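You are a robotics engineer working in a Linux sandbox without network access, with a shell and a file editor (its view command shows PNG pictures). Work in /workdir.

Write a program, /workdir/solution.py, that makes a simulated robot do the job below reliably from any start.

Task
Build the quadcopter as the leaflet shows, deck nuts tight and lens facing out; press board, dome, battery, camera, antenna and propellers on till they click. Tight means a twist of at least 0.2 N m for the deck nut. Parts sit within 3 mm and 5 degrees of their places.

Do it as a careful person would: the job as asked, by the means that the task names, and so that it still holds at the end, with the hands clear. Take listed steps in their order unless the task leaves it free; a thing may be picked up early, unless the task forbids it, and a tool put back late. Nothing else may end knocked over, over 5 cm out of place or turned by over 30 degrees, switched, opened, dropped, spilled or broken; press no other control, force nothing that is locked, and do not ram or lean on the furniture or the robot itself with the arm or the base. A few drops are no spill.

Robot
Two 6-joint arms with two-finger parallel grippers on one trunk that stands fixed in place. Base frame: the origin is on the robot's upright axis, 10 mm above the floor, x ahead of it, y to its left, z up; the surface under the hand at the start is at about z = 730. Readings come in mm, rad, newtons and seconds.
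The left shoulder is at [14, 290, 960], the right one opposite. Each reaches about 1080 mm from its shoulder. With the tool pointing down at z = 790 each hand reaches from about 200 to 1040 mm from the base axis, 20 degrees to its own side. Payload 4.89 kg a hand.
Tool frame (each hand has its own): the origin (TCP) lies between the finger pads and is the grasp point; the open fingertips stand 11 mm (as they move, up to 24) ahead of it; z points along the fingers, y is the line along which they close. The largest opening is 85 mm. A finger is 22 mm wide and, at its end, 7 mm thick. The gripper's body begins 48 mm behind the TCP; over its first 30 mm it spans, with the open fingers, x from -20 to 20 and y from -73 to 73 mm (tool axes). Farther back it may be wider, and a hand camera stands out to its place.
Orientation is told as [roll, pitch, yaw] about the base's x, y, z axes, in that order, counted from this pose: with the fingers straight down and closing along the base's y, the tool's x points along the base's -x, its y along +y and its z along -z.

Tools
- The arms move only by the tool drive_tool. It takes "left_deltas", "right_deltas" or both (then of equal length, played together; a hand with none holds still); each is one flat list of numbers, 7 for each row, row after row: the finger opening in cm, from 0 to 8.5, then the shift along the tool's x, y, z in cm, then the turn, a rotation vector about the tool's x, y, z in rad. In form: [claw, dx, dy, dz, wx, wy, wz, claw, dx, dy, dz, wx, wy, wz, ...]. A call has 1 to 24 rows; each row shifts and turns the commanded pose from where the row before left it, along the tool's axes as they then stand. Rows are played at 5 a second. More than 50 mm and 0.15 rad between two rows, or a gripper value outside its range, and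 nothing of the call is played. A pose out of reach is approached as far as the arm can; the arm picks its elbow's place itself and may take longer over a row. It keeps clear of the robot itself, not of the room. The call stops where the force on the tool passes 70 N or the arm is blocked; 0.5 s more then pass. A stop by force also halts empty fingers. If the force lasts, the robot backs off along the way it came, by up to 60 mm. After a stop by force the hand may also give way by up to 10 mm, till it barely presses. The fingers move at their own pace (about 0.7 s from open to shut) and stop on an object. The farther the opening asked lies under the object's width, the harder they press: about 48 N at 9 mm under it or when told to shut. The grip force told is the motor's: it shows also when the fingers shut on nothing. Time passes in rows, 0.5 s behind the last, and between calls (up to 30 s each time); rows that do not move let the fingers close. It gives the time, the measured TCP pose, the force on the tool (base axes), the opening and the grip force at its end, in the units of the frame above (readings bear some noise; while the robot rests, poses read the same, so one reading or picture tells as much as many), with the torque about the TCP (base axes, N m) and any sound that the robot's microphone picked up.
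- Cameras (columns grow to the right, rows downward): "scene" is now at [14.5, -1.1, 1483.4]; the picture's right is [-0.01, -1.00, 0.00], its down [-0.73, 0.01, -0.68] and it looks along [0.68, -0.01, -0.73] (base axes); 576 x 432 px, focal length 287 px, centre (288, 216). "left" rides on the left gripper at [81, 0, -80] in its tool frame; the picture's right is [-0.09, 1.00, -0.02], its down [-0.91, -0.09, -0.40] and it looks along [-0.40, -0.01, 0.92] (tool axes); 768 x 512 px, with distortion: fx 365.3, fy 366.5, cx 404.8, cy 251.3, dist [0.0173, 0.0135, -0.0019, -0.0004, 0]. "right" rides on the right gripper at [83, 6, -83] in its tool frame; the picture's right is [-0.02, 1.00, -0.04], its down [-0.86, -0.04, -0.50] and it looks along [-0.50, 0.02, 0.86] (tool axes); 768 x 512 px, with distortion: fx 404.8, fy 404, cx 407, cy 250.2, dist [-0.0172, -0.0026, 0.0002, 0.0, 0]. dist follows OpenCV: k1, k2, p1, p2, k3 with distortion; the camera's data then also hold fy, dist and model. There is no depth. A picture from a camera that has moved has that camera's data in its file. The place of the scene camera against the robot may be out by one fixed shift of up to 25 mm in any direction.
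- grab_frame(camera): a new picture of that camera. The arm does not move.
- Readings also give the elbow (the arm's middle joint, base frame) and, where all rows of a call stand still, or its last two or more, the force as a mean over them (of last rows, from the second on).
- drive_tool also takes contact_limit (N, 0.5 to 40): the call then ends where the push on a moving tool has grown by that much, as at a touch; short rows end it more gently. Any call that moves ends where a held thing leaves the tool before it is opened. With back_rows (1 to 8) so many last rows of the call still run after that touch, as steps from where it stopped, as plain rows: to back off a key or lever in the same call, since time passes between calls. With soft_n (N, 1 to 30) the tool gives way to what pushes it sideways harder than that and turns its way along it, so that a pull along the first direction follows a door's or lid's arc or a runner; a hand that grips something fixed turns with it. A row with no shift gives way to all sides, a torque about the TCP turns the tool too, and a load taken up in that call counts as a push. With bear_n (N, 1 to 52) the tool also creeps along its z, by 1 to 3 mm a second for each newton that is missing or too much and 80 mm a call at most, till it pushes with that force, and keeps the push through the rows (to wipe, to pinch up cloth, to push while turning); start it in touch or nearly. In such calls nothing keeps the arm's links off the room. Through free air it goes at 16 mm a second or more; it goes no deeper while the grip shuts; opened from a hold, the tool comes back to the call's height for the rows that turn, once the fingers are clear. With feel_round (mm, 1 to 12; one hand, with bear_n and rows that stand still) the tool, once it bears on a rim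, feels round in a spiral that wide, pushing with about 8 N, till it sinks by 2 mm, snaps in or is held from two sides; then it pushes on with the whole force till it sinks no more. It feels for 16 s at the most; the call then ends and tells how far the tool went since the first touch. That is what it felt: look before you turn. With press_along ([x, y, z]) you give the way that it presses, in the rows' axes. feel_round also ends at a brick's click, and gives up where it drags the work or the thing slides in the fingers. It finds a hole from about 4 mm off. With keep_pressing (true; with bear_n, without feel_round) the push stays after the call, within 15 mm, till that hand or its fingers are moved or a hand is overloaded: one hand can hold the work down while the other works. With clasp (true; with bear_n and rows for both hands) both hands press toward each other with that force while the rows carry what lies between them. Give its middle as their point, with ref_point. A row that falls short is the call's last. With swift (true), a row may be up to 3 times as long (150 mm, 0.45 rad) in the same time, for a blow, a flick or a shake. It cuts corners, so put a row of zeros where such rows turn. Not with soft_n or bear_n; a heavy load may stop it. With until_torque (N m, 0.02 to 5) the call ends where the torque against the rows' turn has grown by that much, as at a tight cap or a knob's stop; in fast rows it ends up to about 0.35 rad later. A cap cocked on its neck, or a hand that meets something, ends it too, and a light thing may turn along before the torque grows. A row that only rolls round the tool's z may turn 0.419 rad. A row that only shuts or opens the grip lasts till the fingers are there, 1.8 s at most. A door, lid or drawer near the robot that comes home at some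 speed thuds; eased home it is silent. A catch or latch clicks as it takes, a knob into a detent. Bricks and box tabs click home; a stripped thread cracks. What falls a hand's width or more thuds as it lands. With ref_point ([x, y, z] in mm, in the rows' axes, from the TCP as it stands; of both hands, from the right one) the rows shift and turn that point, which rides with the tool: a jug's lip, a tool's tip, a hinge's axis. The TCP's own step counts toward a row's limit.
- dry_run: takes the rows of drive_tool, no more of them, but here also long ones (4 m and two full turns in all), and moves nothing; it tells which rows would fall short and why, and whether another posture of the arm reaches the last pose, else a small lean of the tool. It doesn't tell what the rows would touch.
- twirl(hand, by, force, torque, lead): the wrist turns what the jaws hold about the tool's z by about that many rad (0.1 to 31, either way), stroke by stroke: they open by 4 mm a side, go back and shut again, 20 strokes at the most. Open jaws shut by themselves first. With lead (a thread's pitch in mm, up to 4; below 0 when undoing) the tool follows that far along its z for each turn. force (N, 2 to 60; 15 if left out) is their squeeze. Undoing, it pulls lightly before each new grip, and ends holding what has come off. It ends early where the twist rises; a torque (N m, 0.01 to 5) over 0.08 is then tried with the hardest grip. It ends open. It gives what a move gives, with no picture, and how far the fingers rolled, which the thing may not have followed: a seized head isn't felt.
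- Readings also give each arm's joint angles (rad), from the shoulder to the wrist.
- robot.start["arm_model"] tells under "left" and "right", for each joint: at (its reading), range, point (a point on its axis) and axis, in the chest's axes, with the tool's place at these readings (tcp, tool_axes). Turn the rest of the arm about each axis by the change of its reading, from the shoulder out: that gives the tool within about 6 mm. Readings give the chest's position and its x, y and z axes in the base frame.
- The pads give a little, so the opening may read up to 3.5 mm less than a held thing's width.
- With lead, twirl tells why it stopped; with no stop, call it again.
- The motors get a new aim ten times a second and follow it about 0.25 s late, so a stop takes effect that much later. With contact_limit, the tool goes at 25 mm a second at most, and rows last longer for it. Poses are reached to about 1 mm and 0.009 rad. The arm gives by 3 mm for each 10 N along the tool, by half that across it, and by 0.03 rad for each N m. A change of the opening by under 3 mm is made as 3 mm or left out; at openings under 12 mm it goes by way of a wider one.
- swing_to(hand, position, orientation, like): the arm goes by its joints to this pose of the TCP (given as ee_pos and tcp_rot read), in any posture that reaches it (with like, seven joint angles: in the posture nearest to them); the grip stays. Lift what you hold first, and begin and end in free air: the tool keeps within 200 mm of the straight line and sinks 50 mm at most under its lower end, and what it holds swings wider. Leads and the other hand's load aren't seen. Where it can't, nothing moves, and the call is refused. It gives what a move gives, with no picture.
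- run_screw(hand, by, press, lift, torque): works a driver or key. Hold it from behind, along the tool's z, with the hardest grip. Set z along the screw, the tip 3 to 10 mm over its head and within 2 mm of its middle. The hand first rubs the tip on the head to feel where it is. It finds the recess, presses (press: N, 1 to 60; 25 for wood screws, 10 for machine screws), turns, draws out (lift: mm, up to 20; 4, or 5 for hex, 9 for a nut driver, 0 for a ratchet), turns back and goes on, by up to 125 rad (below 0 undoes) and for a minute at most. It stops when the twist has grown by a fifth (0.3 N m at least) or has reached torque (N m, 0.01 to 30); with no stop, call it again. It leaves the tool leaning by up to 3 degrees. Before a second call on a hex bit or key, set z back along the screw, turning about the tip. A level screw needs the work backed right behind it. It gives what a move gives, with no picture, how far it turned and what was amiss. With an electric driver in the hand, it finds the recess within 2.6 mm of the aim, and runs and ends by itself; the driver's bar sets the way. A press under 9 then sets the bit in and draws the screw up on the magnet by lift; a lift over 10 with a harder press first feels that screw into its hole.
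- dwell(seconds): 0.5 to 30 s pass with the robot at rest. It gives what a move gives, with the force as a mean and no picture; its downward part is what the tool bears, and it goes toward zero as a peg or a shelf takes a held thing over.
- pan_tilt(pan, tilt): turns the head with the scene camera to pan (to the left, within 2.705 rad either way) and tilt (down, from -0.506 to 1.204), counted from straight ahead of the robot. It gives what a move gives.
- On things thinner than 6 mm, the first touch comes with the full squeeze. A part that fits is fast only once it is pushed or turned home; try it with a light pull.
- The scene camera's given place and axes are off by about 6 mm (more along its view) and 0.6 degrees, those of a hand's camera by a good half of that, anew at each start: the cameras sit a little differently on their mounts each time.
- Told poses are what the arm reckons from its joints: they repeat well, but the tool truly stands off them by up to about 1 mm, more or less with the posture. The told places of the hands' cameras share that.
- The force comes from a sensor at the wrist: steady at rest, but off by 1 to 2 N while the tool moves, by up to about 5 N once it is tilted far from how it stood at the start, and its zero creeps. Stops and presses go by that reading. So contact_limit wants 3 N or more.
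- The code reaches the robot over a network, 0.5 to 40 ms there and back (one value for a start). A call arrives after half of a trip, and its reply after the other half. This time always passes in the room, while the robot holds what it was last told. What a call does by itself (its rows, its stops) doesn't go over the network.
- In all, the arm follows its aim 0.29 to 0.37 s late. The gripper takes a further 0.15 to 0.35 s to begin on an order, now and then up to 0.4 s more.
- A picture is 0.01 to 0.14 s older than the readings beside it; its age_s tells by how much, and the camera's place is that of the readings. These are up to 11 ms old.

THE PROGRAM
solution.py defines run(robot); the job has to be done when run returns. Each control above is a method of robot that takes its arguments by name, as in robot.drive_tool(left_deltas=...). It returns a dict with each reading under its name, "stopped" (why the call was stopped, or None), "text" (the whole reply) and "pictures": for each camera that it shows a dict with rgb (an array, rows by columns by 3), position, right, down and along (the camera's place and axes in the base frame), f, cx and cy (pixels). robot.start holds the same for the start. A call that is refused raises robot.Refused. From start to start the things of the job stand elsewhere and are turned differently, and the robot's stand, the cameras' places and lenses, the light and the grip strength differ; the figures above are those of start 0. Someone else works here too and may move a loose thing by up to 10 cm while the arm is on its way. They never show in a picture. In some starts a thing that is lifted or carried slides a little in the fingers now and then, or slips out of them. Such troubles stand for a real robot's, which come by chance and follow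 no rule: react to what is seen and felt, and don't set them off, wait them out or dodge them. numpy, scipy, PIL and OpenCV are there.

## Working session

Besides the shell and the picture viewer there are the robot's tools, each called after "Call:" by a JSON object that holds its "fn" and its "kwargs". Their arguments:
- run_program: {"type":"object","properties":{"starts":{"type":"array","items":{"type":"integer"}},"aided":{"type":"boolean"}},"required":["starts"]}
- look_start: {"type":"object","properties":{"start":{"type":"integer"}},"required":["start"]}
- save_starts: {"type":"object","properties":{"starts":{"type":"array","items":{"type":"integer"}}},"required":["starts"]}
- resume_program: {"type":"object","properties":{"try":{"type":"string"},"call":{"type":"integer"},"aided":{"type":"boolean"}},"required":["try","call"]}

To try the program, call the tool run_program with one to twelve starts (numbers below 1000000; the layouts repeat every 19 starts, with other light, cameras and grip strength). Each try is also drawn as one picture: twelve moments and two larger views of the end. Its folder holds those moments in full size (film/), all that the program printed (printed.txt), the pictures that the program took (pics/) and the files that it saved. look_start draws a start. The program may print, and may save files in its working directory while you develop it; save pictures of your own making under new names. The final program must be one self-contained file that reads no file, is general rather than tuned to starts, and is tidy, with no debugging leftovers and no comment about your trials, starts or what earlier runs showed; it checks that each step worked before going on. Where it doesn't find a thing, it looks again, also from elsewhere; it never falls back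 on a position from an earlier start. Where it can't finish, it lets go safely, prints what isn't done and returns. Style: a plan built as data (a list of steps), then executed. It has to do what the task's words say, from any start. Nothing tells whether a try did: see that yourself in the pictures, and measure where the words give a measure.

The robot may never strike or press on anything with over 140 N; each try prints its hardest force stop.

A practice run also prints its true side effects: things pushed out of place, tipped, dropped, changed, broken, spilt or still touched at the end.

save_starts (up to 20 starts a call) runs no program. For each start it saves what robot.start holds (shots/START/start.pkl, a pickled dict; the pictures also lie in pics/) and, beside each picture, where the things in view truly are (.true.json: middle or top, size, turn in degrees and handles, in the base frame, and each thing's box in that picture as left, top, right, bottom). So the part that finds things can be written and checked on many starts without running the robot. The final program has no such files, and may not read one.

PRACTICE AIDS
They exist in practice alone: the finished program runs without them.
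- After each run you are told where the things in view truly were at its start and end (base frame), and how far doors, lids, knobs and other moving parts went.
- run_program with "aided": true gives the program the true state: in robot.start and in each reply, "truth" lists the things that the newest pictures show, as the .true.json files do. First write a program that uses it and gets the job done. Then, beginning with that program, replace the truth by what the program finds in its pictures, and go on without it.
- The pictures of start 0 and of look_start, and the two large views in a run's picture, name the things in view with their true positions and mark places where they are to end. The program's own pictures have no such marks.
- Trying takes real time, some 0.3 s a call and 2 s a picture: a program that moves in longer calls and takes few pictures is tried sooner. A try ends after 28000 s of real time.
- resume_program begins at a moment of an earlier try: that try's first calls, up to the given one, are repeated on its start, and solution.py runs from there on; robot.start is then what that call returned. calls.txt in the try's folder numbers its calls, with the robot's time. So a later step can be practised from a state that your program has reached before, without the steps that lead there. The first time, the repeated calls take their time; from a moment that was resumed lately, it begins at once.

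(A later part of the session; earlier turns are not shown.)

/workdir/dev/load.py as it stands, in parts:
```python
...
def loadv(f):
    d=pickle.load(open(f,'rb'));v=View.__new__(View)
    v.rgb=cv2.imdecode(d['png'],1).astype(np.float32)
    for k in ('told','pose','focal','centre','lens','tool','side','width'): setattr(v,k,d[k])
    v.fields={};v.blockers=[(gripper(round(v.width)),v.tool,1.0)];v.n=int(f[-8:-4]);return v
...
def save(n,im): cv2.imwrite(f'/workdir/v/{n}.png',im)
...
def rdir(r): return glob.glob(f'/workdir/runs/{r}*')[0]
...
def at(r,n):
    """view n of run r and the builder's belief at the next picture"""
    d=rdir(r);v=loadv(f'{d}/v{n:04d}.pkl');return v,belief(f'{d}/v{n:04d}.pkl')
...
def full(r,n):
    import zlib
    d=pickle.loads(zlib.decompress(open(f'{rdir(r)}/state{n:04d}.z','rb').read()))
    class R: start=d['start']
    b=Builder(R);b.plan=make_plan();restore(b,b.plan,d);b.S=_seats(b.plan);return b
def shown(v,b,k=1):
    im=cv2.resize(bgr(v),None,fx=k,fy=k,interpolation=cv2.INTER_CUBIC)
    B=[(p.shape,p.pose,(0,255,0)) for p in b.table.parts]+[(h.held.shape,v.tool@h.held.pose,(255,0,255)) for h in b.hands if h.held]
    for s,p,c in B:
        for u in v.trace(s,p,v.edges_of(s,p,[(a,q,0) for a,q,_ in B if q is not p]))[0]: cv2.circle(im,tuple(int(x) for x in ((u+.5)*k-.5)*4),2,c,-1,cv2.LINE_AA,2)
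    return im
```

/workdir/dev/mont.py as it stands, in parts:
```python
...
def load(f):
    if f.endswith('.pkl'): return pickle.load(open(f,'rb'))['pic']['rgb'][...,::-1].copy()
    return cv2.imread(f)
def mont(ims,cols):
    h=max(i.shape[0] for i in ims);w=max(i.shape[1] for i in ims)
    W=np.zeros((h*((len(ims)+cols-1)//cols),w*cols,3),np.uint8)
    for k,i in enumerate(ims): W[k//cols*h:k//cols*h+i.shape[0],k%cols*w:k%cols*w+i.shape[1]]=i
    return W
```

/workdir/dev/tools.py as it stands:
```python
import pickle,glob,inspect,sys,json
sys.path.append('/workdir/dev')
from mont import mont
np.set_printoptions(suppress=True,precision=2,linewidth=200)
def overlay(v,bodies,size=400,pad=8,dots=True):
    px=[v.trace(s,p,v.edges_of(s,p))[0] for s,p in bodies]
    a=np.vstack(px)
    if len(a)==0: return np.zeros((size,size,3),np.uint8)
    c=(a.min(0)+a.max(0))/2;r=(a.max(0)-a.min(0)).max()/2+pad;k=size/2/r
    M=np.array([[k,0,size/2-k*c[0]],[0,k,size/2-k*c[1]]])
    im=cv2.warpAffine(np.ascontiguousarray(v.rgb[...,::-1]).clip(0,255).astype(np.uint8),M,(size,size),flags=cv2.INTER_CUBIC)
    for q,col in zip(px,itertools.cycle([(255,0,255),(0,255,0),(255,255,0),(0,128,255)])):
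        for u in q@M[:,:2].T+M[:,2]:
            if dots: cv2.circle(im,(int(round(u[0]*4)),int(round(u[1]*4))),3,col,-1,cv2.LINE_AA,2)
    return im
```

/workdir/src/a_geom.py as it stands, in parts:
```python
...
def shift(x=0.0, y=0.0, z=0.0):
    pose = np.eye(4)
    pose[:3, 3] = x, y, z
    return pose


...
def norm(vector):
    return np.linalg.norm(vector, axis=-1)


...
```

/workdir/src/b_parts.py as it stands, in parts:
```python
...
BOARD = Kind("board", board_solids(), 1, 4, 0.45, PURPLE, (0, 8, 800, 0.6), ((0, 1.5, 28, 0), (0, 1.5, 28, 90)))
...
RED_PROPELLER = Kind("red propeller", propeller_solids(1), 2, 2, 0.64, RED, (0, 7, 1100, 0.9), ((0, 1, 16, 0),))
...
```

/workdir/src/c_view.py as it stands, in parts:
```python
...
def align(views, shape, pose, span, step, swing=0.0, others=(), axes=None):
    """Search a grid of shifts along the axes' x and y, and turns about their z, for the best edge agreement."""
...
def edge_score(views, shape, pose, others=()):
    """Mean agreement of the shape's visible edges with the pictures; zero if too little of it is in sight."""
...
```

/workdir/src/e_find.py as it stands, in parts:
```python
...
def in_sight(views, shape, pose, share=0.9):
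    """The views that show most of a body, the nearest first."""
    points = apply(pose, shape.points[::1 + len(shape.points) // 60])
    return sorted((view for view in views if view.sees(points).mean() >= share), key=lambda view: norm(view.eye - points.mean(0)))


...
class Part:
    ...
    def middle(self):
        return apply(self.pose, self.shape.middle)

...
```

```bash
cd /workdir; for d in runs/016*; do echo $d; grep -E "calib|STOCK|site|TAP|BEAR|FEEL|SETB|SLID|TWIRL" $d/log.txt | cut -c1-250; done
```

```text
runs/016_start0
[34] calibrated left [ 1.71 -3.45 5.84 0.38 0.32 0.23] [855.13 -78.17 729.81 -0. 0. -7.35] 0.981 0.43
[41] calibrated right [-1.61 -7.2 1.69 0.15 -0.19 0.05] [855.36 -79.02 730.68 0. -0. -7.44] 0.979 0.42
[41] STOCK 15 of 16 []
[41] site 4.63 286.44 [630. -80. 730.24 0. 0. -22.44] frame [855.36 -79.02 730.24 0. 0. -7.44]
[104] TAP yellow arm (0, 0) [ 0.79 0.54 -0.04 -0.12 0.15 0.17]
[125] TAP red arm (0, 0) [-0.22 -0.41 6.07 0.03 0.01 -0.2 ]
[126] BEAR [-0.29 -0.73 -0.1 0.03 0.12 -0.2 ]
[146] TAP yellow arm (0, 0) [-0.06 0.31 6.17 0.04 -0.12 -0.16]
[147] BEAR [-0.13 0.61 0.17 -0.07 -0.12 -0.16]
[167] TAP red arm (0, 0) [-0.41 0.13 0.33 -0.04 -0.22 0.45]
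[187] TAP deck plate (1, 0) [-0.58 -0. 0.11 0.17 0.07 -0.03]
[193] TAP deck plate (-1, 1) [ 1.48 -0.47 5.01 0.06 -0.05 -0.11]
[194] BEAR [ 1.39 -0.51 5.01 0.06 -0.05 -0.11]
[195] FEEL [ 1.77 -0.15 -0.09 -0. -0.05 -0.11] 332.4 .0, 0.0], [0.0, 1.0, 0.0], [0.0, 0.0, 1.0]] head pan, tilt: [-0.01, 0.824] stopped in row 5 (right hand): it sank and bears again, or is held from two sides; the commanded pose is now the measured 
[199] TAP deck plate (0, 0) [-0.01 -0.31 -0.09 -0.17 -0.05 -0.08]
[219] TAP deck nut (0, 0) [ 0.19 0.49 4.91 0.03 -0.07 -0.03]
[221] TWIRL None idth: 29.3 right_grasp_force: 0.1 right_joint angles: [0.3, 0.705, 0.0, 1.571, 2.278, 1.569, 2.721] right_elbow: [321.0, -331.9, 1284.0] chest position: [-0.0, 0.0, 960.0] chest axes: [[1.0, 0.0, 0.0], [0.0, 1.0, 0.0], [0.0, 0.0, 1.0
[222] TWIRL None th: 29.3 right_grasp_force: 0.0 right_joint angles: [0.305, 0.709, 0.0, 1.564, 2.271, 1.583, 2.728] right_elbow: [322.0, -330.1, 1283.1] chest position: [-0.0, 0.0, 960.0] chest axes: [[1.0, 0.0, 0.0], [0.0, 1.0, 0.0], [0.0, 0.0, 1.0
[223] TWIRL None th: 29.3 right_grasp_force: 0.1 right_joint angles: [0.302, 0.703, 0.0, 1.557, 2.255, 1.573, 2.552] right_elbow: [320.0, -331.0, 1284.1] chest position: [-0.0, 0.0, 960.0] chest axes: [[1.0, 0.0, 0.0], [0.0, 1.0, 0.0], [0.0, 0.0, 1.0
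[224] TWIRL None dth: 29.3 right_grasp_force: 0.1 right_joint angles: [0.302, 0.707, 0.0, 1.546, 2.239, 1.571, 2.735] right_elbow: [321.9, -331.2, 1282.9] chest position: [-0.0, 0.0, 960.0] chest axes: [[1.0, 0.0, 0.0], [0.0, 1.0, 0.0], [0.0, 0.0, 1.
[227] SETBACK screw a deck nut on the quadcopter is not where it was
[256] SETBACK screw a deck nut on the frame is not to be seen
[286] SETBACK screw a deck nut on the frame is not to be seen
runs/016_start22
[36] calibrated left [-0.54 -1.45 -3.69 -0.29 -0.03 -0.32] [588.26 85.11 732.62 -0. -0. -5.8 ] 0.935 0.4
[47] calibrated right [ 0.68 -4.08 -5.03 -0.03 -0.07 0.21] [588.72 85.25 732.92 -0. -0. -5.79] 0.936 0.4
[47] STOCK 16 of 16 [('board', 0.69, True)]
[47] site 1.12 3.36 [630. 50. 732.77 0. 0. -5.79] frame [588.72 85.25 732.77 0. 0. -5.79]
[77] TAP yellow arm (0, 0) [-0.2 -0.09 0.35 -0.13 0.3 -0.24]
[99] TAP red arm (0, 0) [-0.61 -0.18 6.22 -0.03 -0.01 0.33]
[100] BEAR [-0.75 -0.12 0.32 0.09 -0.01 0.22]
[121] TAP yellow arm (0, 0) [-0.15 0. 5.35 0.01 0.17 0.17]
[122] BEAR [ 0.73 0.41 -0.15 -0.11 0.17 0.05]
[143] TAP red arm (0, 0) [-0.23 0.21 6.01 -0.12 -0.1 -0. ]
[144] BEAR [-0.18 0.14 0.12 -0.12 -0.04 -0. ]
[162] SETBACK lay a deck plate on the frame the deck plate has slipped out of the fingers
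[193] STOCK 11 of 12 [('board', 0.73, True)]
[219] STOCK 11 of 12 [('board', 0.69, True)]
[245] STOCK 11 of 12 [('board', 0.67, True)]
[245] SETBACK lay a deck plate on the frame no deck plate is to be seen
[275] STOCK 11 of 12 [('board', 0.67, True)]
[301] STOCK 11 of 12 [('board', 0.7, True)]
[327] STOCK 11 of 12 [('board', 0.69, True)]
[327] SETBACK lay a deck plate on the frame no deck plate is to be seen
runs/016_start24
[36] calibrated left [-0.68 1.26 3.36 0.21 0.38 -0.04] [546.11 80.54 734.54 -0. -0. 169.26] 0.93 0.43
[47] calibrated right [ 1.54 2.63 -1.26 -0.06 -0.25 -0.14] [546.48 80.6 734.82 -0. -0. 169.26] 0.93 0.44
[47] STOCK 16 of 16 [('board', 0.62, True)]
[47] site 1.6 3.44 [650. 50. 734.68 0. 0. 124.26] frame [546.48 80.6 734.68 0. 0. 169.26]
[78] TAP yellow arm (0, 0) [-0.4 -0.55 6.11 0.08 0.19 0.17]
[79] BEAR [-0.43 -0.68 -0.01 0.08 0.08 0.23]
[99] TAP red arm (0, 0) [ 0.07 0.2 -0.04 0.05 -0.02 -0.3 ]
[118] TAP yellow arm (0, 0) [-0.09 -0.16 -0.06 0.12 -0.15 0.13]
[139] TAP red arm (0, 0) [ 0.32 0.18 4.75 0.11 -0.06 0.26]
[140] BEAR [ 0.64 0.02 3.52 -0. -0.75 0.32]
[141] FEEL [ 0.85 -2.57 0.51 0.05 -0.3 -3.12] 253.5 e left tool went since the first touch: [3.3, 0.0, -3.2] chest position: [0.0, -0.1, 960.0] chest axes: [[1.0, 0.0, 0.0002], [0.0, 1.0, -0.0001], [-0.0002, 0.0001, 1.0]] head pan, tilt: [0.124, 0.93
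[160] TAP deck plate (1, 0) [ 0.34 0.77 4.33 0.12 0.11 -0.19]
[161] BEAR [ 0.29 0.86 4.13 0.12 0.39 -0.08]
[162] FEEL [-1.15 0.76 -0.35 -0.05 -0.7 -0.59] 299.4 left tool went since the first touch: [-0.9, 1.5, -4.6] chest position: [0.0, -0.2, 960.0] chest axes: [[1.0, 0.0, 0.0001], [0.0, 1.0, -0.0001], [-0.0001, 0.0001, 1.0]] head pan, tilt: [0.124, 0.93
[168] TAP deck plate (-1, 1) [-1.05 -0.35 9.44 0.13 -0.29 0.71]
[169] BEAR [-1.19 -0.35 4.23 0.12 0.11 0.71]
[170] FEEL [-0.69 -2.4 -0.34 0.03 -1.1 2.26] 323.7 5] the left tool went since the first touch: [-1.6, -0.8, -4.5] chest position: [0.1, -0.1, 960.0] chest axes: [[1.0, 0.0, 0.0], [0.0, 1.0, -0.0002], [0.0, 0.0002, 1.0]] head pan, tilt: [0.124, 0.935
[172] SETBACK lay a deck plate on the frame the quadcopter is not where it was
[207] STOCK 12 of 12 [('board', 0.59, True)]
[222] TAP deck plate (1, 0) [-0.81 -1.33 9.97 0.23 0.07 -0.47]
[223] BEAR [-0.98 -1.46 9.87 0.17 0.01 -0.47]
[224] FEEL [ 0.77 -3.1 9.26 -0.06 0.59 -1.1 ] 423.1 5] the left tool went since the first touch: [-0.2, 2.5, -0.4] chest position: [-0.1, -0.2, 960.0] chest axes: [[1.0, 0.0, 0.0002], [0.0, 1.0, 0.0], [-0.0002, 0.0, 1.0]] head pan, tilt: [0.124, 0.93
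[228] TAP deck plate (-1, 1) [ 1.99 0.63 9.77 0.05 -0.04 -0.01]
[229] BEAR [ 1.7 0.51 9.77 -0.06 0.01 -0.01]
[230] FEEL [ 0.47 1.05 0.17 0.17 -0.04 1.19] 431.9 0.0, 0.0], [0.0, 1.0, 0.0], [0.0, 0.0, 1.0]] head pan, tilt: [0.124, 0.935] stopped in row 5 (left hand): it sank and bears again, or is held from two sides; the commanded pose is now the measured on
[232] SETBACK lay a deck plate on the frame the quadcopter is not where it was
[267] STOCK 11 of 12 [('board', 0.62, True)]
[283] TAP deck plate (1, 0) [-0.3 -0.99 4.89 0.17 -0.05 0.06]
[284] BEAR [-0.31 -1.07 4.6 0.06 -0.39 0.17]
[285] FEEL [ 3.08 -0.45 0.48 -0.05 1.27 -0.86] 530.5 left tool went since the first touch: [-2.7, 3.2, -4.0] chest position: [-0.1, -0.3, 960.0] chest axes: [[1.0, 0.0, 0.0002], [0.0, 1.0, 0.0002], [-0.0002, -0.0002, 1.0]] head pan, tilt: [0.124, 0.9
[289] TAP deck plate (-1, 1) [ 0.82 -0.42 8.69 -0.06 0.35 0.6 ]
[290] BEAR [ 1.01 -0.02 -0.01 0.05 0.36 0.66]
[294] TAP deck plate (0, 0) [ 0.03 0.23 0.29 -0.17 -0.05 -0.08]
[314] TAP deck nut (0, 0) [-0.25 -0.44 3.98 -0.05 0.3 0.22]
[316] TWIRL None : 85.1 right_grasp_force: 0.0 right_joint angles: [-0.934, -0.524, 0.0, 2.264, 1.738, 1.571, -0.93] right_elbow: [-61.1, -245.0, 1327.9] chest position: [0.1, -0.2, 960.0] chest axes: [[1.0, 0.0, 0.0], [0.0, 1.0, 0.0], [0.0, 0.0, 1.0
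[317] TWIRL None : 85.1 right_grasp_force: 0.1 right_joint angles: [-0.934, -0.524, 0.0, 2.264, 1.738, 1.571, -0.93] right_elbow: [-61.1, -245.0, 1327.9] chest position: [0.1, -0.2, 960.0] chest axes: [[1.0, 0.0, 0.0], [0.0, 1.0, 0.0], [0.0, 0.0, 1.0
[318] TWIRL None : 85.1 right_grasp_force: 0.2 right_joint angles: [-0.934, -0.524, 0.0, 2.264, 1.738, 1.571, -0.93] right_elbow: [-61.1, -245.0, 1327.9] chest position: [0.1, -0.2, 960.0] chest axes: [[1.0, 0.0, 0.0], [0.0, 1.0, 0.0], [0.0, 0.0, 1.0
[319] TWIRL None : 85.1 right_grasp_force: 0.1 right_joint angles: [-0.934, -0.524, 0.0, 2.264, 1.738, 1.571, -0.93] right_elbow: [-61.1, -245.0, 1327.9] chest position: [0.1, -0.2, 960.0] chest axes: [[1.0, 0.0, 0.0], [0.0, 1.0, 0.0], [0.0, 0.0, 1.0
[322] SETBACK screw a deck nut on the quadcopter is not where it was
runs/016_start26
[36] calibrated left [-3.05 3.4 -2.07 -0.06 -0.1 0.05] [ 596.63 -15.3 746.32 0. -0. -158.73] 0.952 0.39
[47] calibrated right [ 1.94 -2.75 0.58 -0.26 0.34 -0.29] [ 596.47 -15.39 746.13 0.01 -0. -158.65] 0.956 0.46
[47] STOCK 16 of 16 [('dome', 0.73, True)]
[47] site 2.01 11.17 [ 580. -10. 746.23 -0. -0. -143.65] frame [ 596.47 -15.39 746.23 -0. -0. -158.65]
[93] TAP yellow arm (0, 0) [ 0.22 -0.2 0.07 0.01 0.07 0.21]
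[107] SLID 1.15 [-1.55 0.04 0.92 0. 3.8 -0.13]
[112] TAP red arm (0, 0) [-0.02 -0.42 -0.27 -0.01 -0.21 0.04]
[131] TAP yellow arm (0, 0) [-0.17 -0.05 -0.16 0.2 0.17 0.07]
[152] TAP red arm (0, 0) [-0.45 0.23 -0.15 -0.18 -0.21 0.19]
[161] SETBACK lay a deck plate on the frame the fingers met something on their way to the deck plate
[191] STOCK 12 of 12 [('board', 0.73, True)]
[196] SETBACK lay a deck plate on the frame the fingers met something on their way to the deck plate
[226] STOCK 12 of 12 []
[231] SETBACK lay a deck plate on the frame the fingers met something on their way to the deck plate
```

```bash
cd /workdir && dev/lg 016_start22 156 163 130 | grep -v -E "follow|host"; dev/lg 016_start26 156 161 130;  dev/lg 016_start24 171 172;  dev/lg 016_start24 232 232; cat > /tmp/a.py <<'EOF'
exec(open('/workdir/dev/load.py').read())
ims=[shown(*at(r,n)) for r,n in (('016_start26',158),('016_start24',133),('016_start24',172))]
m=cv2.imread('runs/016_start0/map0041.png');ims.append(cv2.resize(m,(768,512)))
save('m1',mont(ims,2))
EOF
ls runs/016_start26/v015* runs/016_start24/v013*; python /tmp/a.py
```

```text
[156] . l 266.0 [455.9 158.2 773.1] F [-0.6 -0.1 0.4] Tz -0.02 w 52.4 76.2
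[156] MARK held
[157] . l 269.6 [630.5 49.1 827.7] F [-0.7 0.4 0. ] Tz 0.01 w 52.4 76.1
[158] regard 0.87 [-0. 0.02 -0. -0. -0. 0. ]
[159] . l 272.1 [630.9 49. 796. ] F [-0.6 -0.4 0.6] Tz 0.01 w 52.4 75.9
[160] regard 0.84 [ 0.01 0.02 -0. -0. -0. 0. ]
[161] . l 273.9 [630.1 48.2 786.3] F [-0.8 -0.6 0.3] Tz 0.0 w 52.4 76.1
[162] . l 274.9 [631.1 48.4 786.4] F [-0.2 -0.3 0.8] Tz 0.01 w 40.9 0.9 the held thing left the tool; the commanded pose is now th
[162] SETBACK lay a deck plate on the frame the deck plate has slipped out of the fingers
[163] . r 275.9 [ 330.7 -560.7 1018.6] F [0. 0.5 0.6] Tz -0.01 w 24.5 0.1
[156] follow frame 1.36 [-0.33 0.38 -0. -0. 0. 0.07] True
[156] host [-0.19 -0.04 0. 0. 0. 0.04] 0.46
[156] INSPECT red arm 1.29 [-0.06 0.3 0.23 0.03 0.01 -0.25] 0.29
[156] ===== 6 lay a deck plate on the frame cpu 44.12
[156] pick deck plate left 7.55 [533.08 220.1 746.23 -0. 0. 88.55] grip [ 0. 0. 20.78 0. 0. 180. ]
[157] . l 263.8 [532.9 220. 842.2] F [-0.4 -0.4 0.6] Tz -0.04 w 62.9 0.0
[158] follow deck plate 1.16 [-0.34 -0.07 0. -0. -0. -0.07] True
[159] . l 267.3 [533.2 220.6 786. ] F [-0.1 0.3 1.2] Tz -0.01 w 62.9 0.0
[160] follow deck plate 1.2 [ 0.02 0.02 -0. 0. -0. 0.03] True
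[161] . l 268.5 [533.4 220.5 785.6] F [0.4 0. 2.4] Tz -0.02 w 62.9 0.1 the force on the tool changed by as much as was asked; the 
[161] SETBACK lay a deck plate on the frame the fingers met something on their way to the deck plate
[171] . l 324.9 [644.8 51.3 788.8] F [-0.2 -0.3 -0.7] Tz -0.01 w 52.1 81.2
[172] regard 0.991 [-0.14 -0.01 -0. -0. 0. -0. ]
[172] follow frame 0.43 [ 2.59 3.95 -0. 0. -0. 2.66] True
[172] follow frame 0.52 [ 0.86 3.23 -0. 0. 0. 7.62] True
[172] SETBACK lay a deck plate on the frame the quadcopter is not where it was
[232] regard 1.17 [ 0. 0. -0. -0. -0. -0.]
[232] follow frame 0.53 [ 1.04 1.83 -0. -0. 0. -0.06] True
[232] follow frame 0.52 [ 1.33 1.86 -0. -0. 0. 0.12] True
[232] SETBACK lay a deck plate on the frame the quadcopter is not where it was
runs/016_start24/v0130.pkl
runs/016_start24/v0133.pkl
runs/016_start24/v0135.pkl
runs/016_start26/v0156.pkl
runs/016_start26/v0158.pkl
```

View /workdir/v/m1.png

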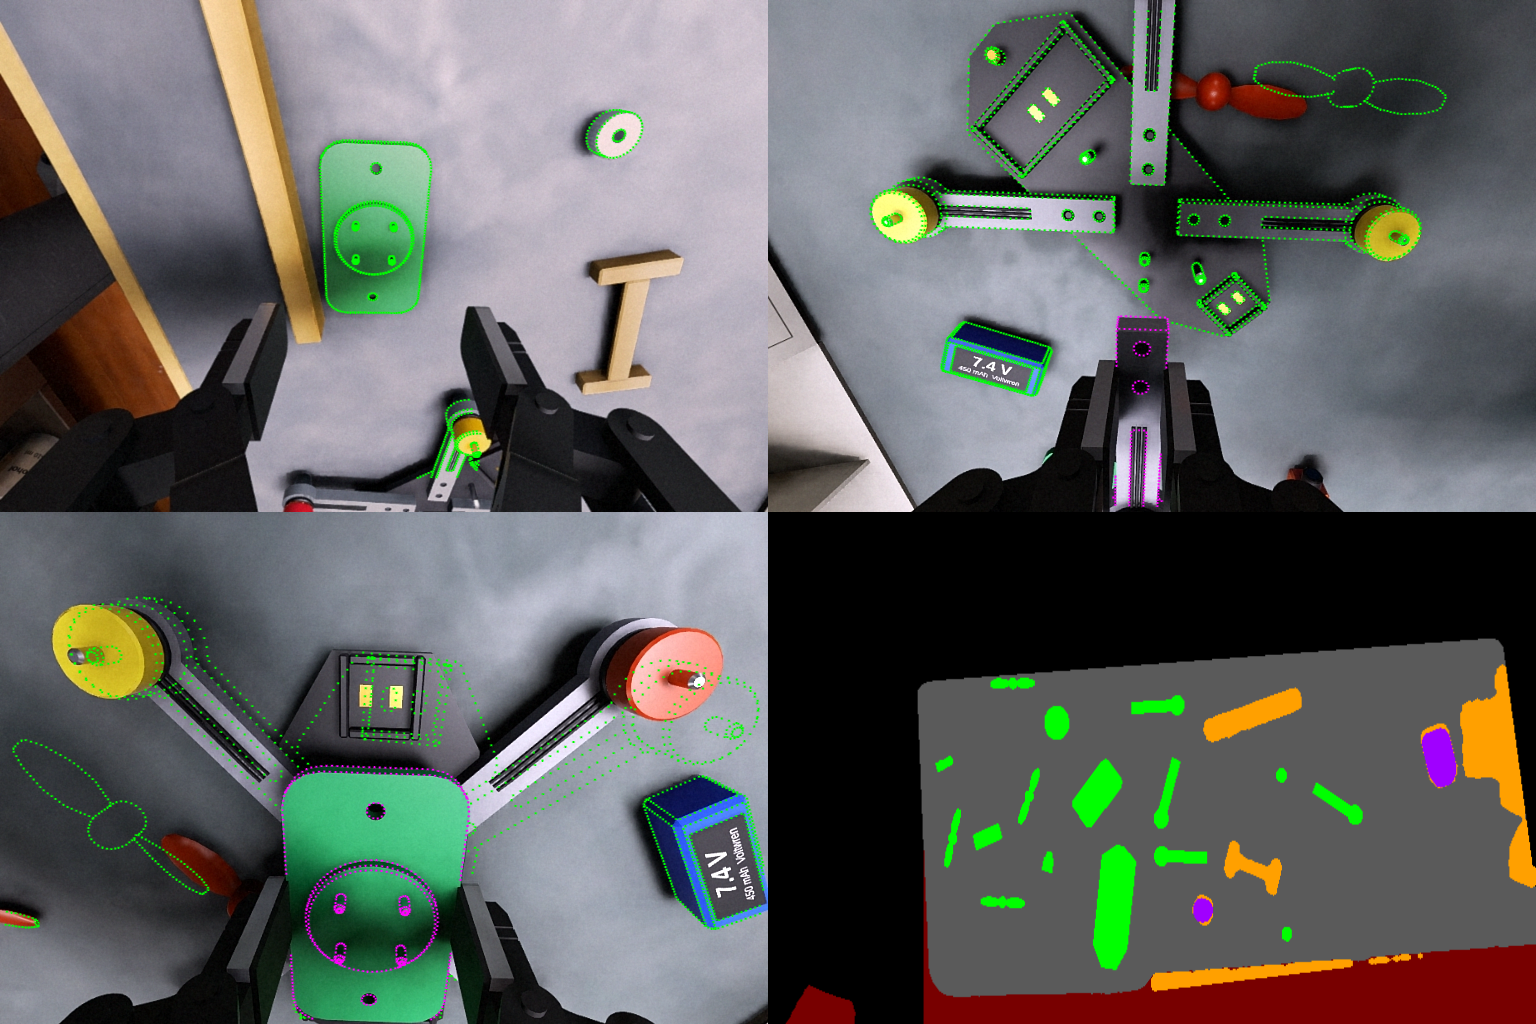

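```bash
cd /workdir && cat > /tmp/a.py <<'EOF'
exec(open('/workdir/dev/load.py').read())
b=full('016_start24',47)
props=[p for p in b.table.parts if p.kind is RED_PROPELLER];print([p.middle for p in props])
for l in open('runs/016_start24/log.txt'):
    if 'pick' in l and int(l[1:l.index(']')])<133: print(l[:90])
out=[]
for f in sorted(glob.glob('runs/016_start24/v*.pkl'))[:62]:
    v=loadv(f);v.pose=v.told@[h for h in b.hands if h.side==v.side][0].correction
    p=min(props,key=lambda p:norm(p.middle[:2]-[556,10]))
    if in_sight([v],p.shape,p.pose,.8): out.append((v.n,round(edge_score([v],p.shape,align([v],p.shape,p.pose,2,.5)),1)))
print(out)
ims=[]
for r,n,c in (('016_start0',41,(847,103)),('016_start24',47,(732,-134)),('016_start22',47,(821,143))):
    b=full(r,n);k=0
    for f in sorted(glob.glob(rdir(r)+'/v*.pkl'))[:12]:
        v=loadv(f);v.pose=v.told@[h for h in b.hands if h.side==v.side][0].correction
        P=shift(*c,b.table.z)
        if in_sight([v],b.table.shapes[BOARD],P) and k<7: ims.append(overlay(v,[(b.table.shapes[BOARD],P)],200,dots=False));k+=1
    ims+=[ims[0]*0]*(7-k)
save('m1',mont(ims,7))
EOF
python /tmp/a.py
```

```text
[array([555.98,   9.35, 742.12]), array([502.55, -73.32, 742.12])]
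[47] pick frame right 0.05 [546.48 80.6 734.68 0. 0. 169.26] grip [ -7.44 0. 20.16 0. 0. 1
[62] pick yellow arm right 0.51 [420.78 305.84 736.89 -1.85 -8.77 -23.81] grip [11.16 0. 2
[83] pick red arm right 0.74 [ 595.27 201.3 736.89 -10.93 -3.89 -140.49] grip [ 11.16 0. 2
[103] pick yellow arm right 0.53 [411.67 217.21 736.89 -6.85 -7.07 -87.98] grip [11.16 0. 
[122] pick red arm left 0.8 [608.54 396.33 736.89 8.77 -5.81 112.65] grip [11.16 0. 24.53 
[(7, 0.7), (9, 0.7), (11, 0.7), (13, 0.6), (20, 0.7), (22, 0.7), (24, 0.7), (26, 0.7), (28, 0.7), (30, 0.7), (32, 0.7), (34, 0.7), (36, 0.7), (39, 0.7), (41, 0.7), (43, 0.8), (45, 0.7), (47, 0.7), (49, 0.7), (57, 0.0), (62, 0.1), (73, 0.1), (93, 0.0), (95, 0.0), (103, 0.0), (133, 0.0), (135, 0.0), (145, 0.0), (155, 0.1), (157, 0.0), (164, 0.0), (172, 0.0), (188, 0.0), (190, 0.1)]
```

View /workdir/v/m1.png

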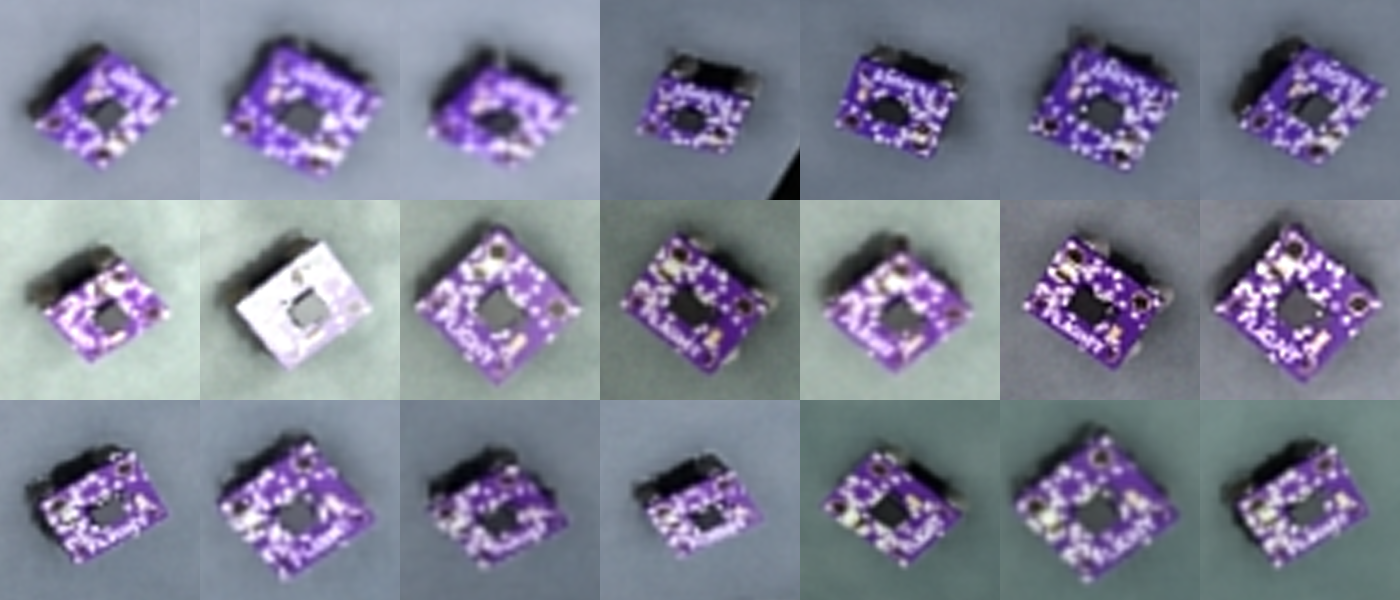

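```bash
cd /workdir && wc -l src/*.py dev/*.py && cat src/a_geom.py src/b_parts.py
```

```text
   166 src/a_geom.py
   123 src/b_parts.py
   213 src/c_view.py
    68 src/d_table.py
   259 src/e_find.py
   197 src/f_hand.py
   344 src/g_handle.py
   239 src/h_build.py
    59 src/i_plan.py
    36 dev/base0.py
     9 dev/build.py
    39 dev/cal0.py
    72 dev/dbg.py
    35 dev/exp1.py
    41 dev/load.py
    13 dev/m2.py
    44 dev/measure.py
    37 dev/models_p.py
     9 dev/mont.py
    10 dev/o1.py
    22 dev/ortho0.py
    16 dev/p1.py
    25 dev/p2.py
    14 dev/p3.py
     8 dev/see.py
    81 dev/t1.py
    41 dev/t2.py
     9 dev/t3.py
    10 dev/tab.py
    15 dev/tools.py
  2254 total
import itertools
from dataclasses import dataclass, field, replace
from functools import cache

import cv2
import numpy as np
from scipy.spatial import ConvexHull
from scipy.spatial.transform import Rotation

# ----------------------------------------------------------------------------
# Poses: 4 x 4 matrices, in mm and rad
# ----------------------------------------------------------------------------


def shift(x=0.0, y=0.0, z=0.0):
    pose = np.eye(4)
    pose[:3, 3] = x, y, z
    return pose


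def turn(x=0.0, y=0.0, z=0.0):
    pose = np.eye(4)
    pose[:3, :3] = cv2.Rodrigues(np.array([x, y, z], float))[0]
    return pose


def nudge(six):
    """The pose for a shift and a rotation vector."""
    return shift(*six[:3]) @ turn(*six[3:6])


def inverse(pose):
    back = np.eye(4)
    back[:3, :3] = pose[:3, :3].T
    back[:3, 3] = -back[:3, :3] @ pose[:3, 3]
    return back


def apply(pose, points):
    return np.asarray(points, float) @ pose[:3, :3].T + pose[:3, 3]


def rotvec(pose):
    return Rotation.from_matrix(pose[:3, :3]).as_rotvec()


def apart(a, b):
    """Distance and angle between two poses."""
    step = inverse(a) @ b
    return norm(step[:3, 3]), norm(rotvec(step))


def heading(pose):
    return float(np.arctan2(pose[1, 0], pose[0, 0]))


def tilt(pose):
    return float(np.arccos(np.clip(pose[2, 2], -1, 1)))


def wrap(angle):
    return (angle + np.pi) % (2 * np.pi) - np.pi


def norm(vector):
    return np.linalg.norm(vector, axis=-1)


def unit(vector):
    return vector / np.maximum(norm(vector), 1e-9)[..., None]


# ----------------------------------------------------------------------------
# Shapes: unions of convex solids, with points sampled along their edges
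# ----------------------------------------------------------------------------


def ring(radius, z=0.0, at=(0.0, 0.0), sides=24):
    angle = np.arange(sides) * 2 * np.pi / sides
    return np.c_[at[0] + radius * np.cos(angle), at[1] + radius * np.sin(angle), np.full(sides, z)]


def oblong(half_x, half_y, z=0.0, at=(0.0, 0.0)):
    return np.array([[at[0] + i * half_x, at[1] + j * half_y, z] for i, j in ((1, 1), (-1, 1), (-1, -1), (1, -1))])


def lathe(profile, at=(0.0, 0.0), sides=24):
    return np.vstack([ring(radius, z, at, sides) for radius, z in profile])


def slab(outline, bottom, top):
    return np.array([[x, y, z] for z in (bottom, top) for x, y in outline])


def block(half_x, half_y, bottom, top, at=(0.0, 0.0), bevel=0.0):
    if not bevel:
        return np.vstack([oblong(half_x, half_y, z, at) for z in (bottom, top)])
    faces = [oblong(half_x - bevel, half_y - bevel, z, at) for z in (bottom, top)]
    for z in (bottom + bevel, top - bevel):
        faces += [oblong(half_x, half_y - bevel, z, at), oblong(half_x - bevel, half_y, z, at)]
    return np.vstack(faces)


def mirrored(outline):
    return list(outline) + [(x, -y) for x, y in outline]


class Shape:
    """Convex solids (each given by its corners), marks (closed outlines, anticlockwise, on a face or inside
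    a clear solid) and dim solids, whose edges do not show in pictures."""

    def __init__(self, solids, marks=(), dim=(), scale=1.0, pitch=1.5):
        self.solids = [scale * np.asarray(corners, float) for corners in [*solids, *dim]]
        self.corners = np.vstack(self.solids + [scale * np.asarray(mark, float) for mark in marks])
        edges, planes, first = [], [], 0
        for index, corners in enumerate(self.solids):
            hull = ConvexHull(corners)
            planes.append(np.unique(hull.equations.round(4), axis=0))
            for face, neighbours in enumerate(hull.neighbors):
                for opposite, other in enumerate(neighbours):
                    left, right = hull.equations[face, :3], hull.equations[other, :3]
                    if face < other and left @ right < 0.9995:
                        a, b = np.delete(hull.simplices[face], opposite) + first
                        edges.append((a, b, left, right, left @ right < 0.8, index))
            first += len(corners)
        for index, mark in enumerate(marks, len(self.solids)):
            normal = unit(np.cross(mark[1] - mark[0], mark[2] - mark[1]))
            edges += [(first + k, first + (k + 1) % len(mark), normal, normal, True, index) for k in range(len(mark))]
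            first += len(mark)
        a, b, left, right, sharp, owner = (np.array(column) for column in zip(*edges))
        count = np.maximum(1, np.round(norm(self.corners[a] - self.corners[b]) / pitch)).astype(int)
        edge = np.repeat(np.arange(len(count)), count)
        self.ends = a[edge], b[edge], np.concatenate([(np.arange(n) + 0.5) / n for n in count])[:, None]
        span = self.corners[b[edge]] - self.corners[a[edge]]
        self.points = self.corners[a[edge]] + self.ends[2] * span
        self.tangents = unit(span)
        self.weights = np.sqrt(norm(span) / count[edge] / pitch)
        self.left, self.right, self.sharp, self.owner = left[edge], right[edge], sharp[edge], owner[edge]
        self.shown = (self.owner < len(solids)) | (self.owner >= len(self.solids))
        self.planes = np.vstack(planes)
        self.firsts = np.cumsum([0] + [len(p) for p in planes[:-1]])
        self.inner = (self.owner >= len(self.solids)) & (self.distance(self.points) < -0.3)
        self.middle = (self.corners.min(0) + self.corners.max(0)) / 2
        self.radius = float(norm(self.corners - self.middle).max())

    def hides(self, points, eye, swell):
        """Which points lie behind the shape, grown by swell, as seen from the eye (all in its own axes)."""
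        normals = self.planes[:, :3].T.astype(np.float32)
        height = points.astype(np.float32) @ normals + (self.planes[:, 3] - swell).astype(np.float32)
        rate = (eye - points).astype(np.float32) @ normals
        crossing = -height / np.where(np.abs(rate) < 1e-6, 1e-6, rate)
        enters = np.maximum.reduceat(np.where(rate < 0, crossing, 0), self.firsts, axis=1)
        leaves = np.minimum.reduceat(np.where(rate < 0, 1, crossing), self.firsts, axis=1)
        return (np.maximum(enters, 0) < leaves).any(axis=1)

    def distance(self, points):
        """How far the points lie outside the shape, at least."""
        height = points @ self.planes[:, :3].T + self.planes[:, 3]
        return np.maximum.reduceat(height, self.firsts, axis=1).min(axis=1)

    def seen_edges(self, eye):
        """Indices of the sampled points on creases and outlines that the eye sees."""
        sight = eye - self.points
        left, right = (sight * self.left).sum(1) > 0, (sight * self.right).sum(1) > 0
        index = np.flatnonzero(self.shown & ((left != right) | (self.sharp & left)))
        return index[self.inner[index] | ~self.hides(self.points[index], eye, -0.12)]


# ----------------------------------------------------------------------------
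# The kit at its nominal size; each part's axes stand upright as it sits when fitted
# ----------------------------------------------------------------------------

SIGNS = (1, -1)
CORNERS = tuple(itertools.product(SIGNS, SIGNS))
FRAME_TOP, ARM_TOP, DECK_TOP, BOSS_TOP, MOTOR_TOP = 14.0, 22.0, 27.0, 31.0, 38.2
HOLES_RADIUS, MOTOR_RADIUS = 30.5, 110.0
STUD_X, CAMERA_X, BATTERY_X, ANTENNA_X = 39.0, 68.0, -69.0, -95.0


def post(radius, bottom, top, at):
    return lathe([(radius, bottom), (radius, top - 0.9), (radius - 0.7, top)], at, 12)


def frame_solids():
    side = [(82, 16), (50, 35), (-85, 35), (-104, 9)]
    outline = side + [(x, -y) for x, y in side[::-1]]
    top = FRAME_TOP
    solids = [post(2.4, top, top + 7.5, np.array(corner) * radius / np.sqrt(2)) for radius in (23, 38) for corner in CORNERS]
    solids += [post(2.3, top, top + 18.5, (sign * STUD_X, 0)) for sign in SIGNS] + [post(3, top, top + 8, (ANTENNA_X, 0))]
    for x, half_x, half_y in ((CAMERA_X, 11.9, 11.9), (BATTERY_X, 13.9, 29.9)):
        for sign in SIGNS:
            solids.append(block(0.95, half_y + 0.95, top, top + 4.8, (x + sign * half_x, 0)))
            solids.append(block(half_x + 0.95, 0.95, top, top + 4.8, (x, sign * half_y)))
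    marks = [oblong(3.7, 2.2, top + 0.1, (x, sign * 5)) for x in (CAMERA_X, BATTERY_X) for sign in SIGNS]
    return solids, marks + [slab(outline, top, top)[:8]], [slab(outline, 0, top)]


def arm_solids():
    motor = (MOTOR_RADIUS - HOLES_RADIUS, 0)
    solids = [slab(mirrored([(-14.5, 8.05), (motor[0], 8.05)]), 0, 8), lathe([(14, 0), (14, 8)], motor, 32),
              lathe([(11.95, 9.4), (11.95, 23.2), (11, 24.2)], motor, 32), post(2, 24.2, 32, motor)]
    marks = [ring(2.7, 8, (sign * 7.5, 0), 12) for sign in SIGNS] + [oblong(22, 2.65, 8.3, (47.5, 0))]
    return solids, marks, [lathe([(5.5, -14), (7.2, 0)], motor, 12), lathe([(10.7, 8), (10.7, 9.4)], motor, 12)]


def plate_solids():
    outline = [(i * (39 + 12 * np.cos(t)), j * (16 + 12 * np.sin(t))) for i, j in CORNERS for t in np.linspace(0, np.pi / 2, 5)]
    solids = [slab(outline, 0, 5), lathe([(21.7, 5), (21.7, 8), (20.7, 9)], sides=40)]
    solids += [post(1.5, 9, 15, 10 * np.array(corner)) for corner in CORNERS]
    return solids, [ring(2.75, 5, (sign * STUD_X, 0), 12) for sign in SIGNS], []


def nut_solids():
    return [lathe([(10.05, 5), (10.05, 14)], sides=40)], [ring(2.7, 14, sides=16)], [lathe([(5.8, 0), (5.8, 5)], sides=12)]


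def board_solids():
    feet = [lathe([(4, 0), (4, 7)], 10 * np.array(corner), 16) for corner in CORNERS]
    return feet, [oblong(14, 14, 8.6)], [block(14, 14, 7, 8.6), block(4.2, 4.2, 8.6, 10.8)]


def dome_solids():
    shell = lathe([(24.9, 0), (24.9, 16), (21.7, 25.3), (17.3, 29.1), (12, 31.7), (1, 34)], sides=40)
    return [shell], [ring(20.25, 23.75, sides=40), ring(0.85, 34, sides=24)], []


def battery_solids():
    return [block(28.05, 12.05, 0, 21, bevel=2)], [oblong(22, 8.9, 21)], []


def camera_solids():
    lens = apply(shift(z=13) @ turn(y=np.pi / 2), lathe([(6, 10), (6, 19)], sides=20))
    return [block(10, 10, 0, 22, bevel=1.5), lens], [], []


def antenna_solids():
    return [lathe([(7.55, 0), (7.55, 8.6)], sides=6), lathe([(7.3, 8.6), (6.3, 14.5), (5.5, 17)]),
            lathe([(6.3, 10), (6.3, 29.9), (4, 34)])], [], []


def propeller_solids(hand):
    blade = []
    for x, half in ((7.6, 3.9), (18.3, 7.1), (28.5, 7.6), (38.7, 5.8), (44.9, 3)):
        pitch = hand * (0.625 - 0.0098 * x)
        blade += [(x, sign * half * np.cos(pitch), 5 + sign * half * np.sin(pitch)) for sign in SIGNS]
        blade += [(x, 0, 5 + sign * 0.8) for sign in SIGNS]
    hub = lathe([(7.95, 0), (7.95, 10.1), (6.65, 13.3), (3.6, 15.4), (0.3, 16)])
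    return [hub] + [apply(turn(z=angle), blade) for angle in (0, np.pi)], [], []


def tipped(*degrees):
    """Orientations, each tipped about x and y by a pair of angles."""
    return tuple(turn(x=np.radians(x)) @ turn(y=np.radians(y)) for x, y in degrees)


@dataclass(frozen=True, eq=False)
class Kind:
    name: str
    solids: tuple
    count: int
    folds: int  # it looks alike so many times in a turn about its z; 0 if it is round
    crisp: float  # its usual edge score
    tint: tuple  # hue, tolerance and least saturation of the patch by which it is spotted; empty if it is grey
    patch: tuple  # that patch's middle (x, z) in the part's axes, its area and its share of the part's outline
    grips: tuple  # from above: the fingertips' x and z, the width between them, and the hand's turn in degrees
    spare: tuple = ()  # more grips, good only for moving it about the table
    rests: tuple = tipped((0, 0))  # how it lies on the bare table
    leans: tuple = ()  # how it may lie on other things


RED, YELLOW, ORANGE, GOLD = (355, 22, 0.22), (56, 14, 0.25), (24, 14, 0.35), (38, 16, 0.35)
GREEN, BLUE, PURPLE = (140, 45, 0.15), (222, 24, 0.25), (280, 35, 0.1)
ALL_ROUND = range(0, 180, 30)
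FRAME = Kind("frame", frame_solids(), 1, 1, 0.42, (), (-11, 7, 13500, 0.9), ((-8, 3, 70, 0),))
RED_ARM = Kind("red arm", arm_solids(), 2, 1, 0.56, RED, (79.5, 23, 550, 0.14), ((12, 1, 16, 0),),
               ((48, -3, 16, 0),), tipped((0, -8.9)), tipped((0, 0)))
YELLOW_ARM = replace(RED_ARM, name="yellow arm", tint=YELLOW)
PLATE = Kind("deck plate", plate_solids(), 1, 2, 0.5, GREEN, (0, 5, 6000, 0.9), ((0, 0.8, 56, 0),),
             ((20, 0.8, 56, 0), (-20, 0.8, 56, 0)), leans=tipped((0, 12), (0, -12), (14, 0), (-14, 0)))
NUT = Kind("deck nut", nut_solids(), 2, 0, 0.6, (), (0, 8, 800, 0.9), tuple((0, 4, 20, angle) for angle in ALL_ROUND))
BOARD = Kind("board", board_solids(), 1, 4, 0.45, PURPLE, (0, 8, 800, 0.6), ((0, 1.5, 28, 0), (0, 1.5, 28, 90)))
DOME = Kind("dome", dome_solids(), 1, 0, 0.47, (), (0, 12, 3000, 0.9), tuple((0, 4, 50, angle) for angle in ALL_ROUND))
BATTERY = Kind("battery", battery_solids(), 1, 2, 0.6, BLUE, (0, 14, 1900, 0.7), ((0, 7, 56, 90),), ((0, 7, 24, 0),))
CAMERA = Kind("camera", camera_solids(), 1, 1, 0.52, ORANGE, (0, 14, 650, 0.8), ((0, 7, 20, 0),))
ANTENNA = Kind("antenna", antenna_solids(), 1, 6, 0.54, GOLD, (0, 4.3, 170, 0.2), tuple((0, 17, 12.6, angle) for angle in ALL_ROUND),
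               rests=tipped((0, 94), (0, 0)))
RED_PROPELLER = Kind("red propeller", propeller_solids(1), 2, 2, 0.64, RED, (0, 7, 1100, 0.9), ((0, 1, 16, 0),))
YELLOW_PROPELLER = replace(RED_PROPELLER, name="yellow propeller", solids=propeller_solids(-1), tint=YELLOW)
LOOSE = (PLATE, RED_ARM, YELLOW_ARM, RED_PROPELLER, YELLOW_PROPELLER, BATTERY, CAMERA, BOARD, NUT, DOME, ANTENNA)
```

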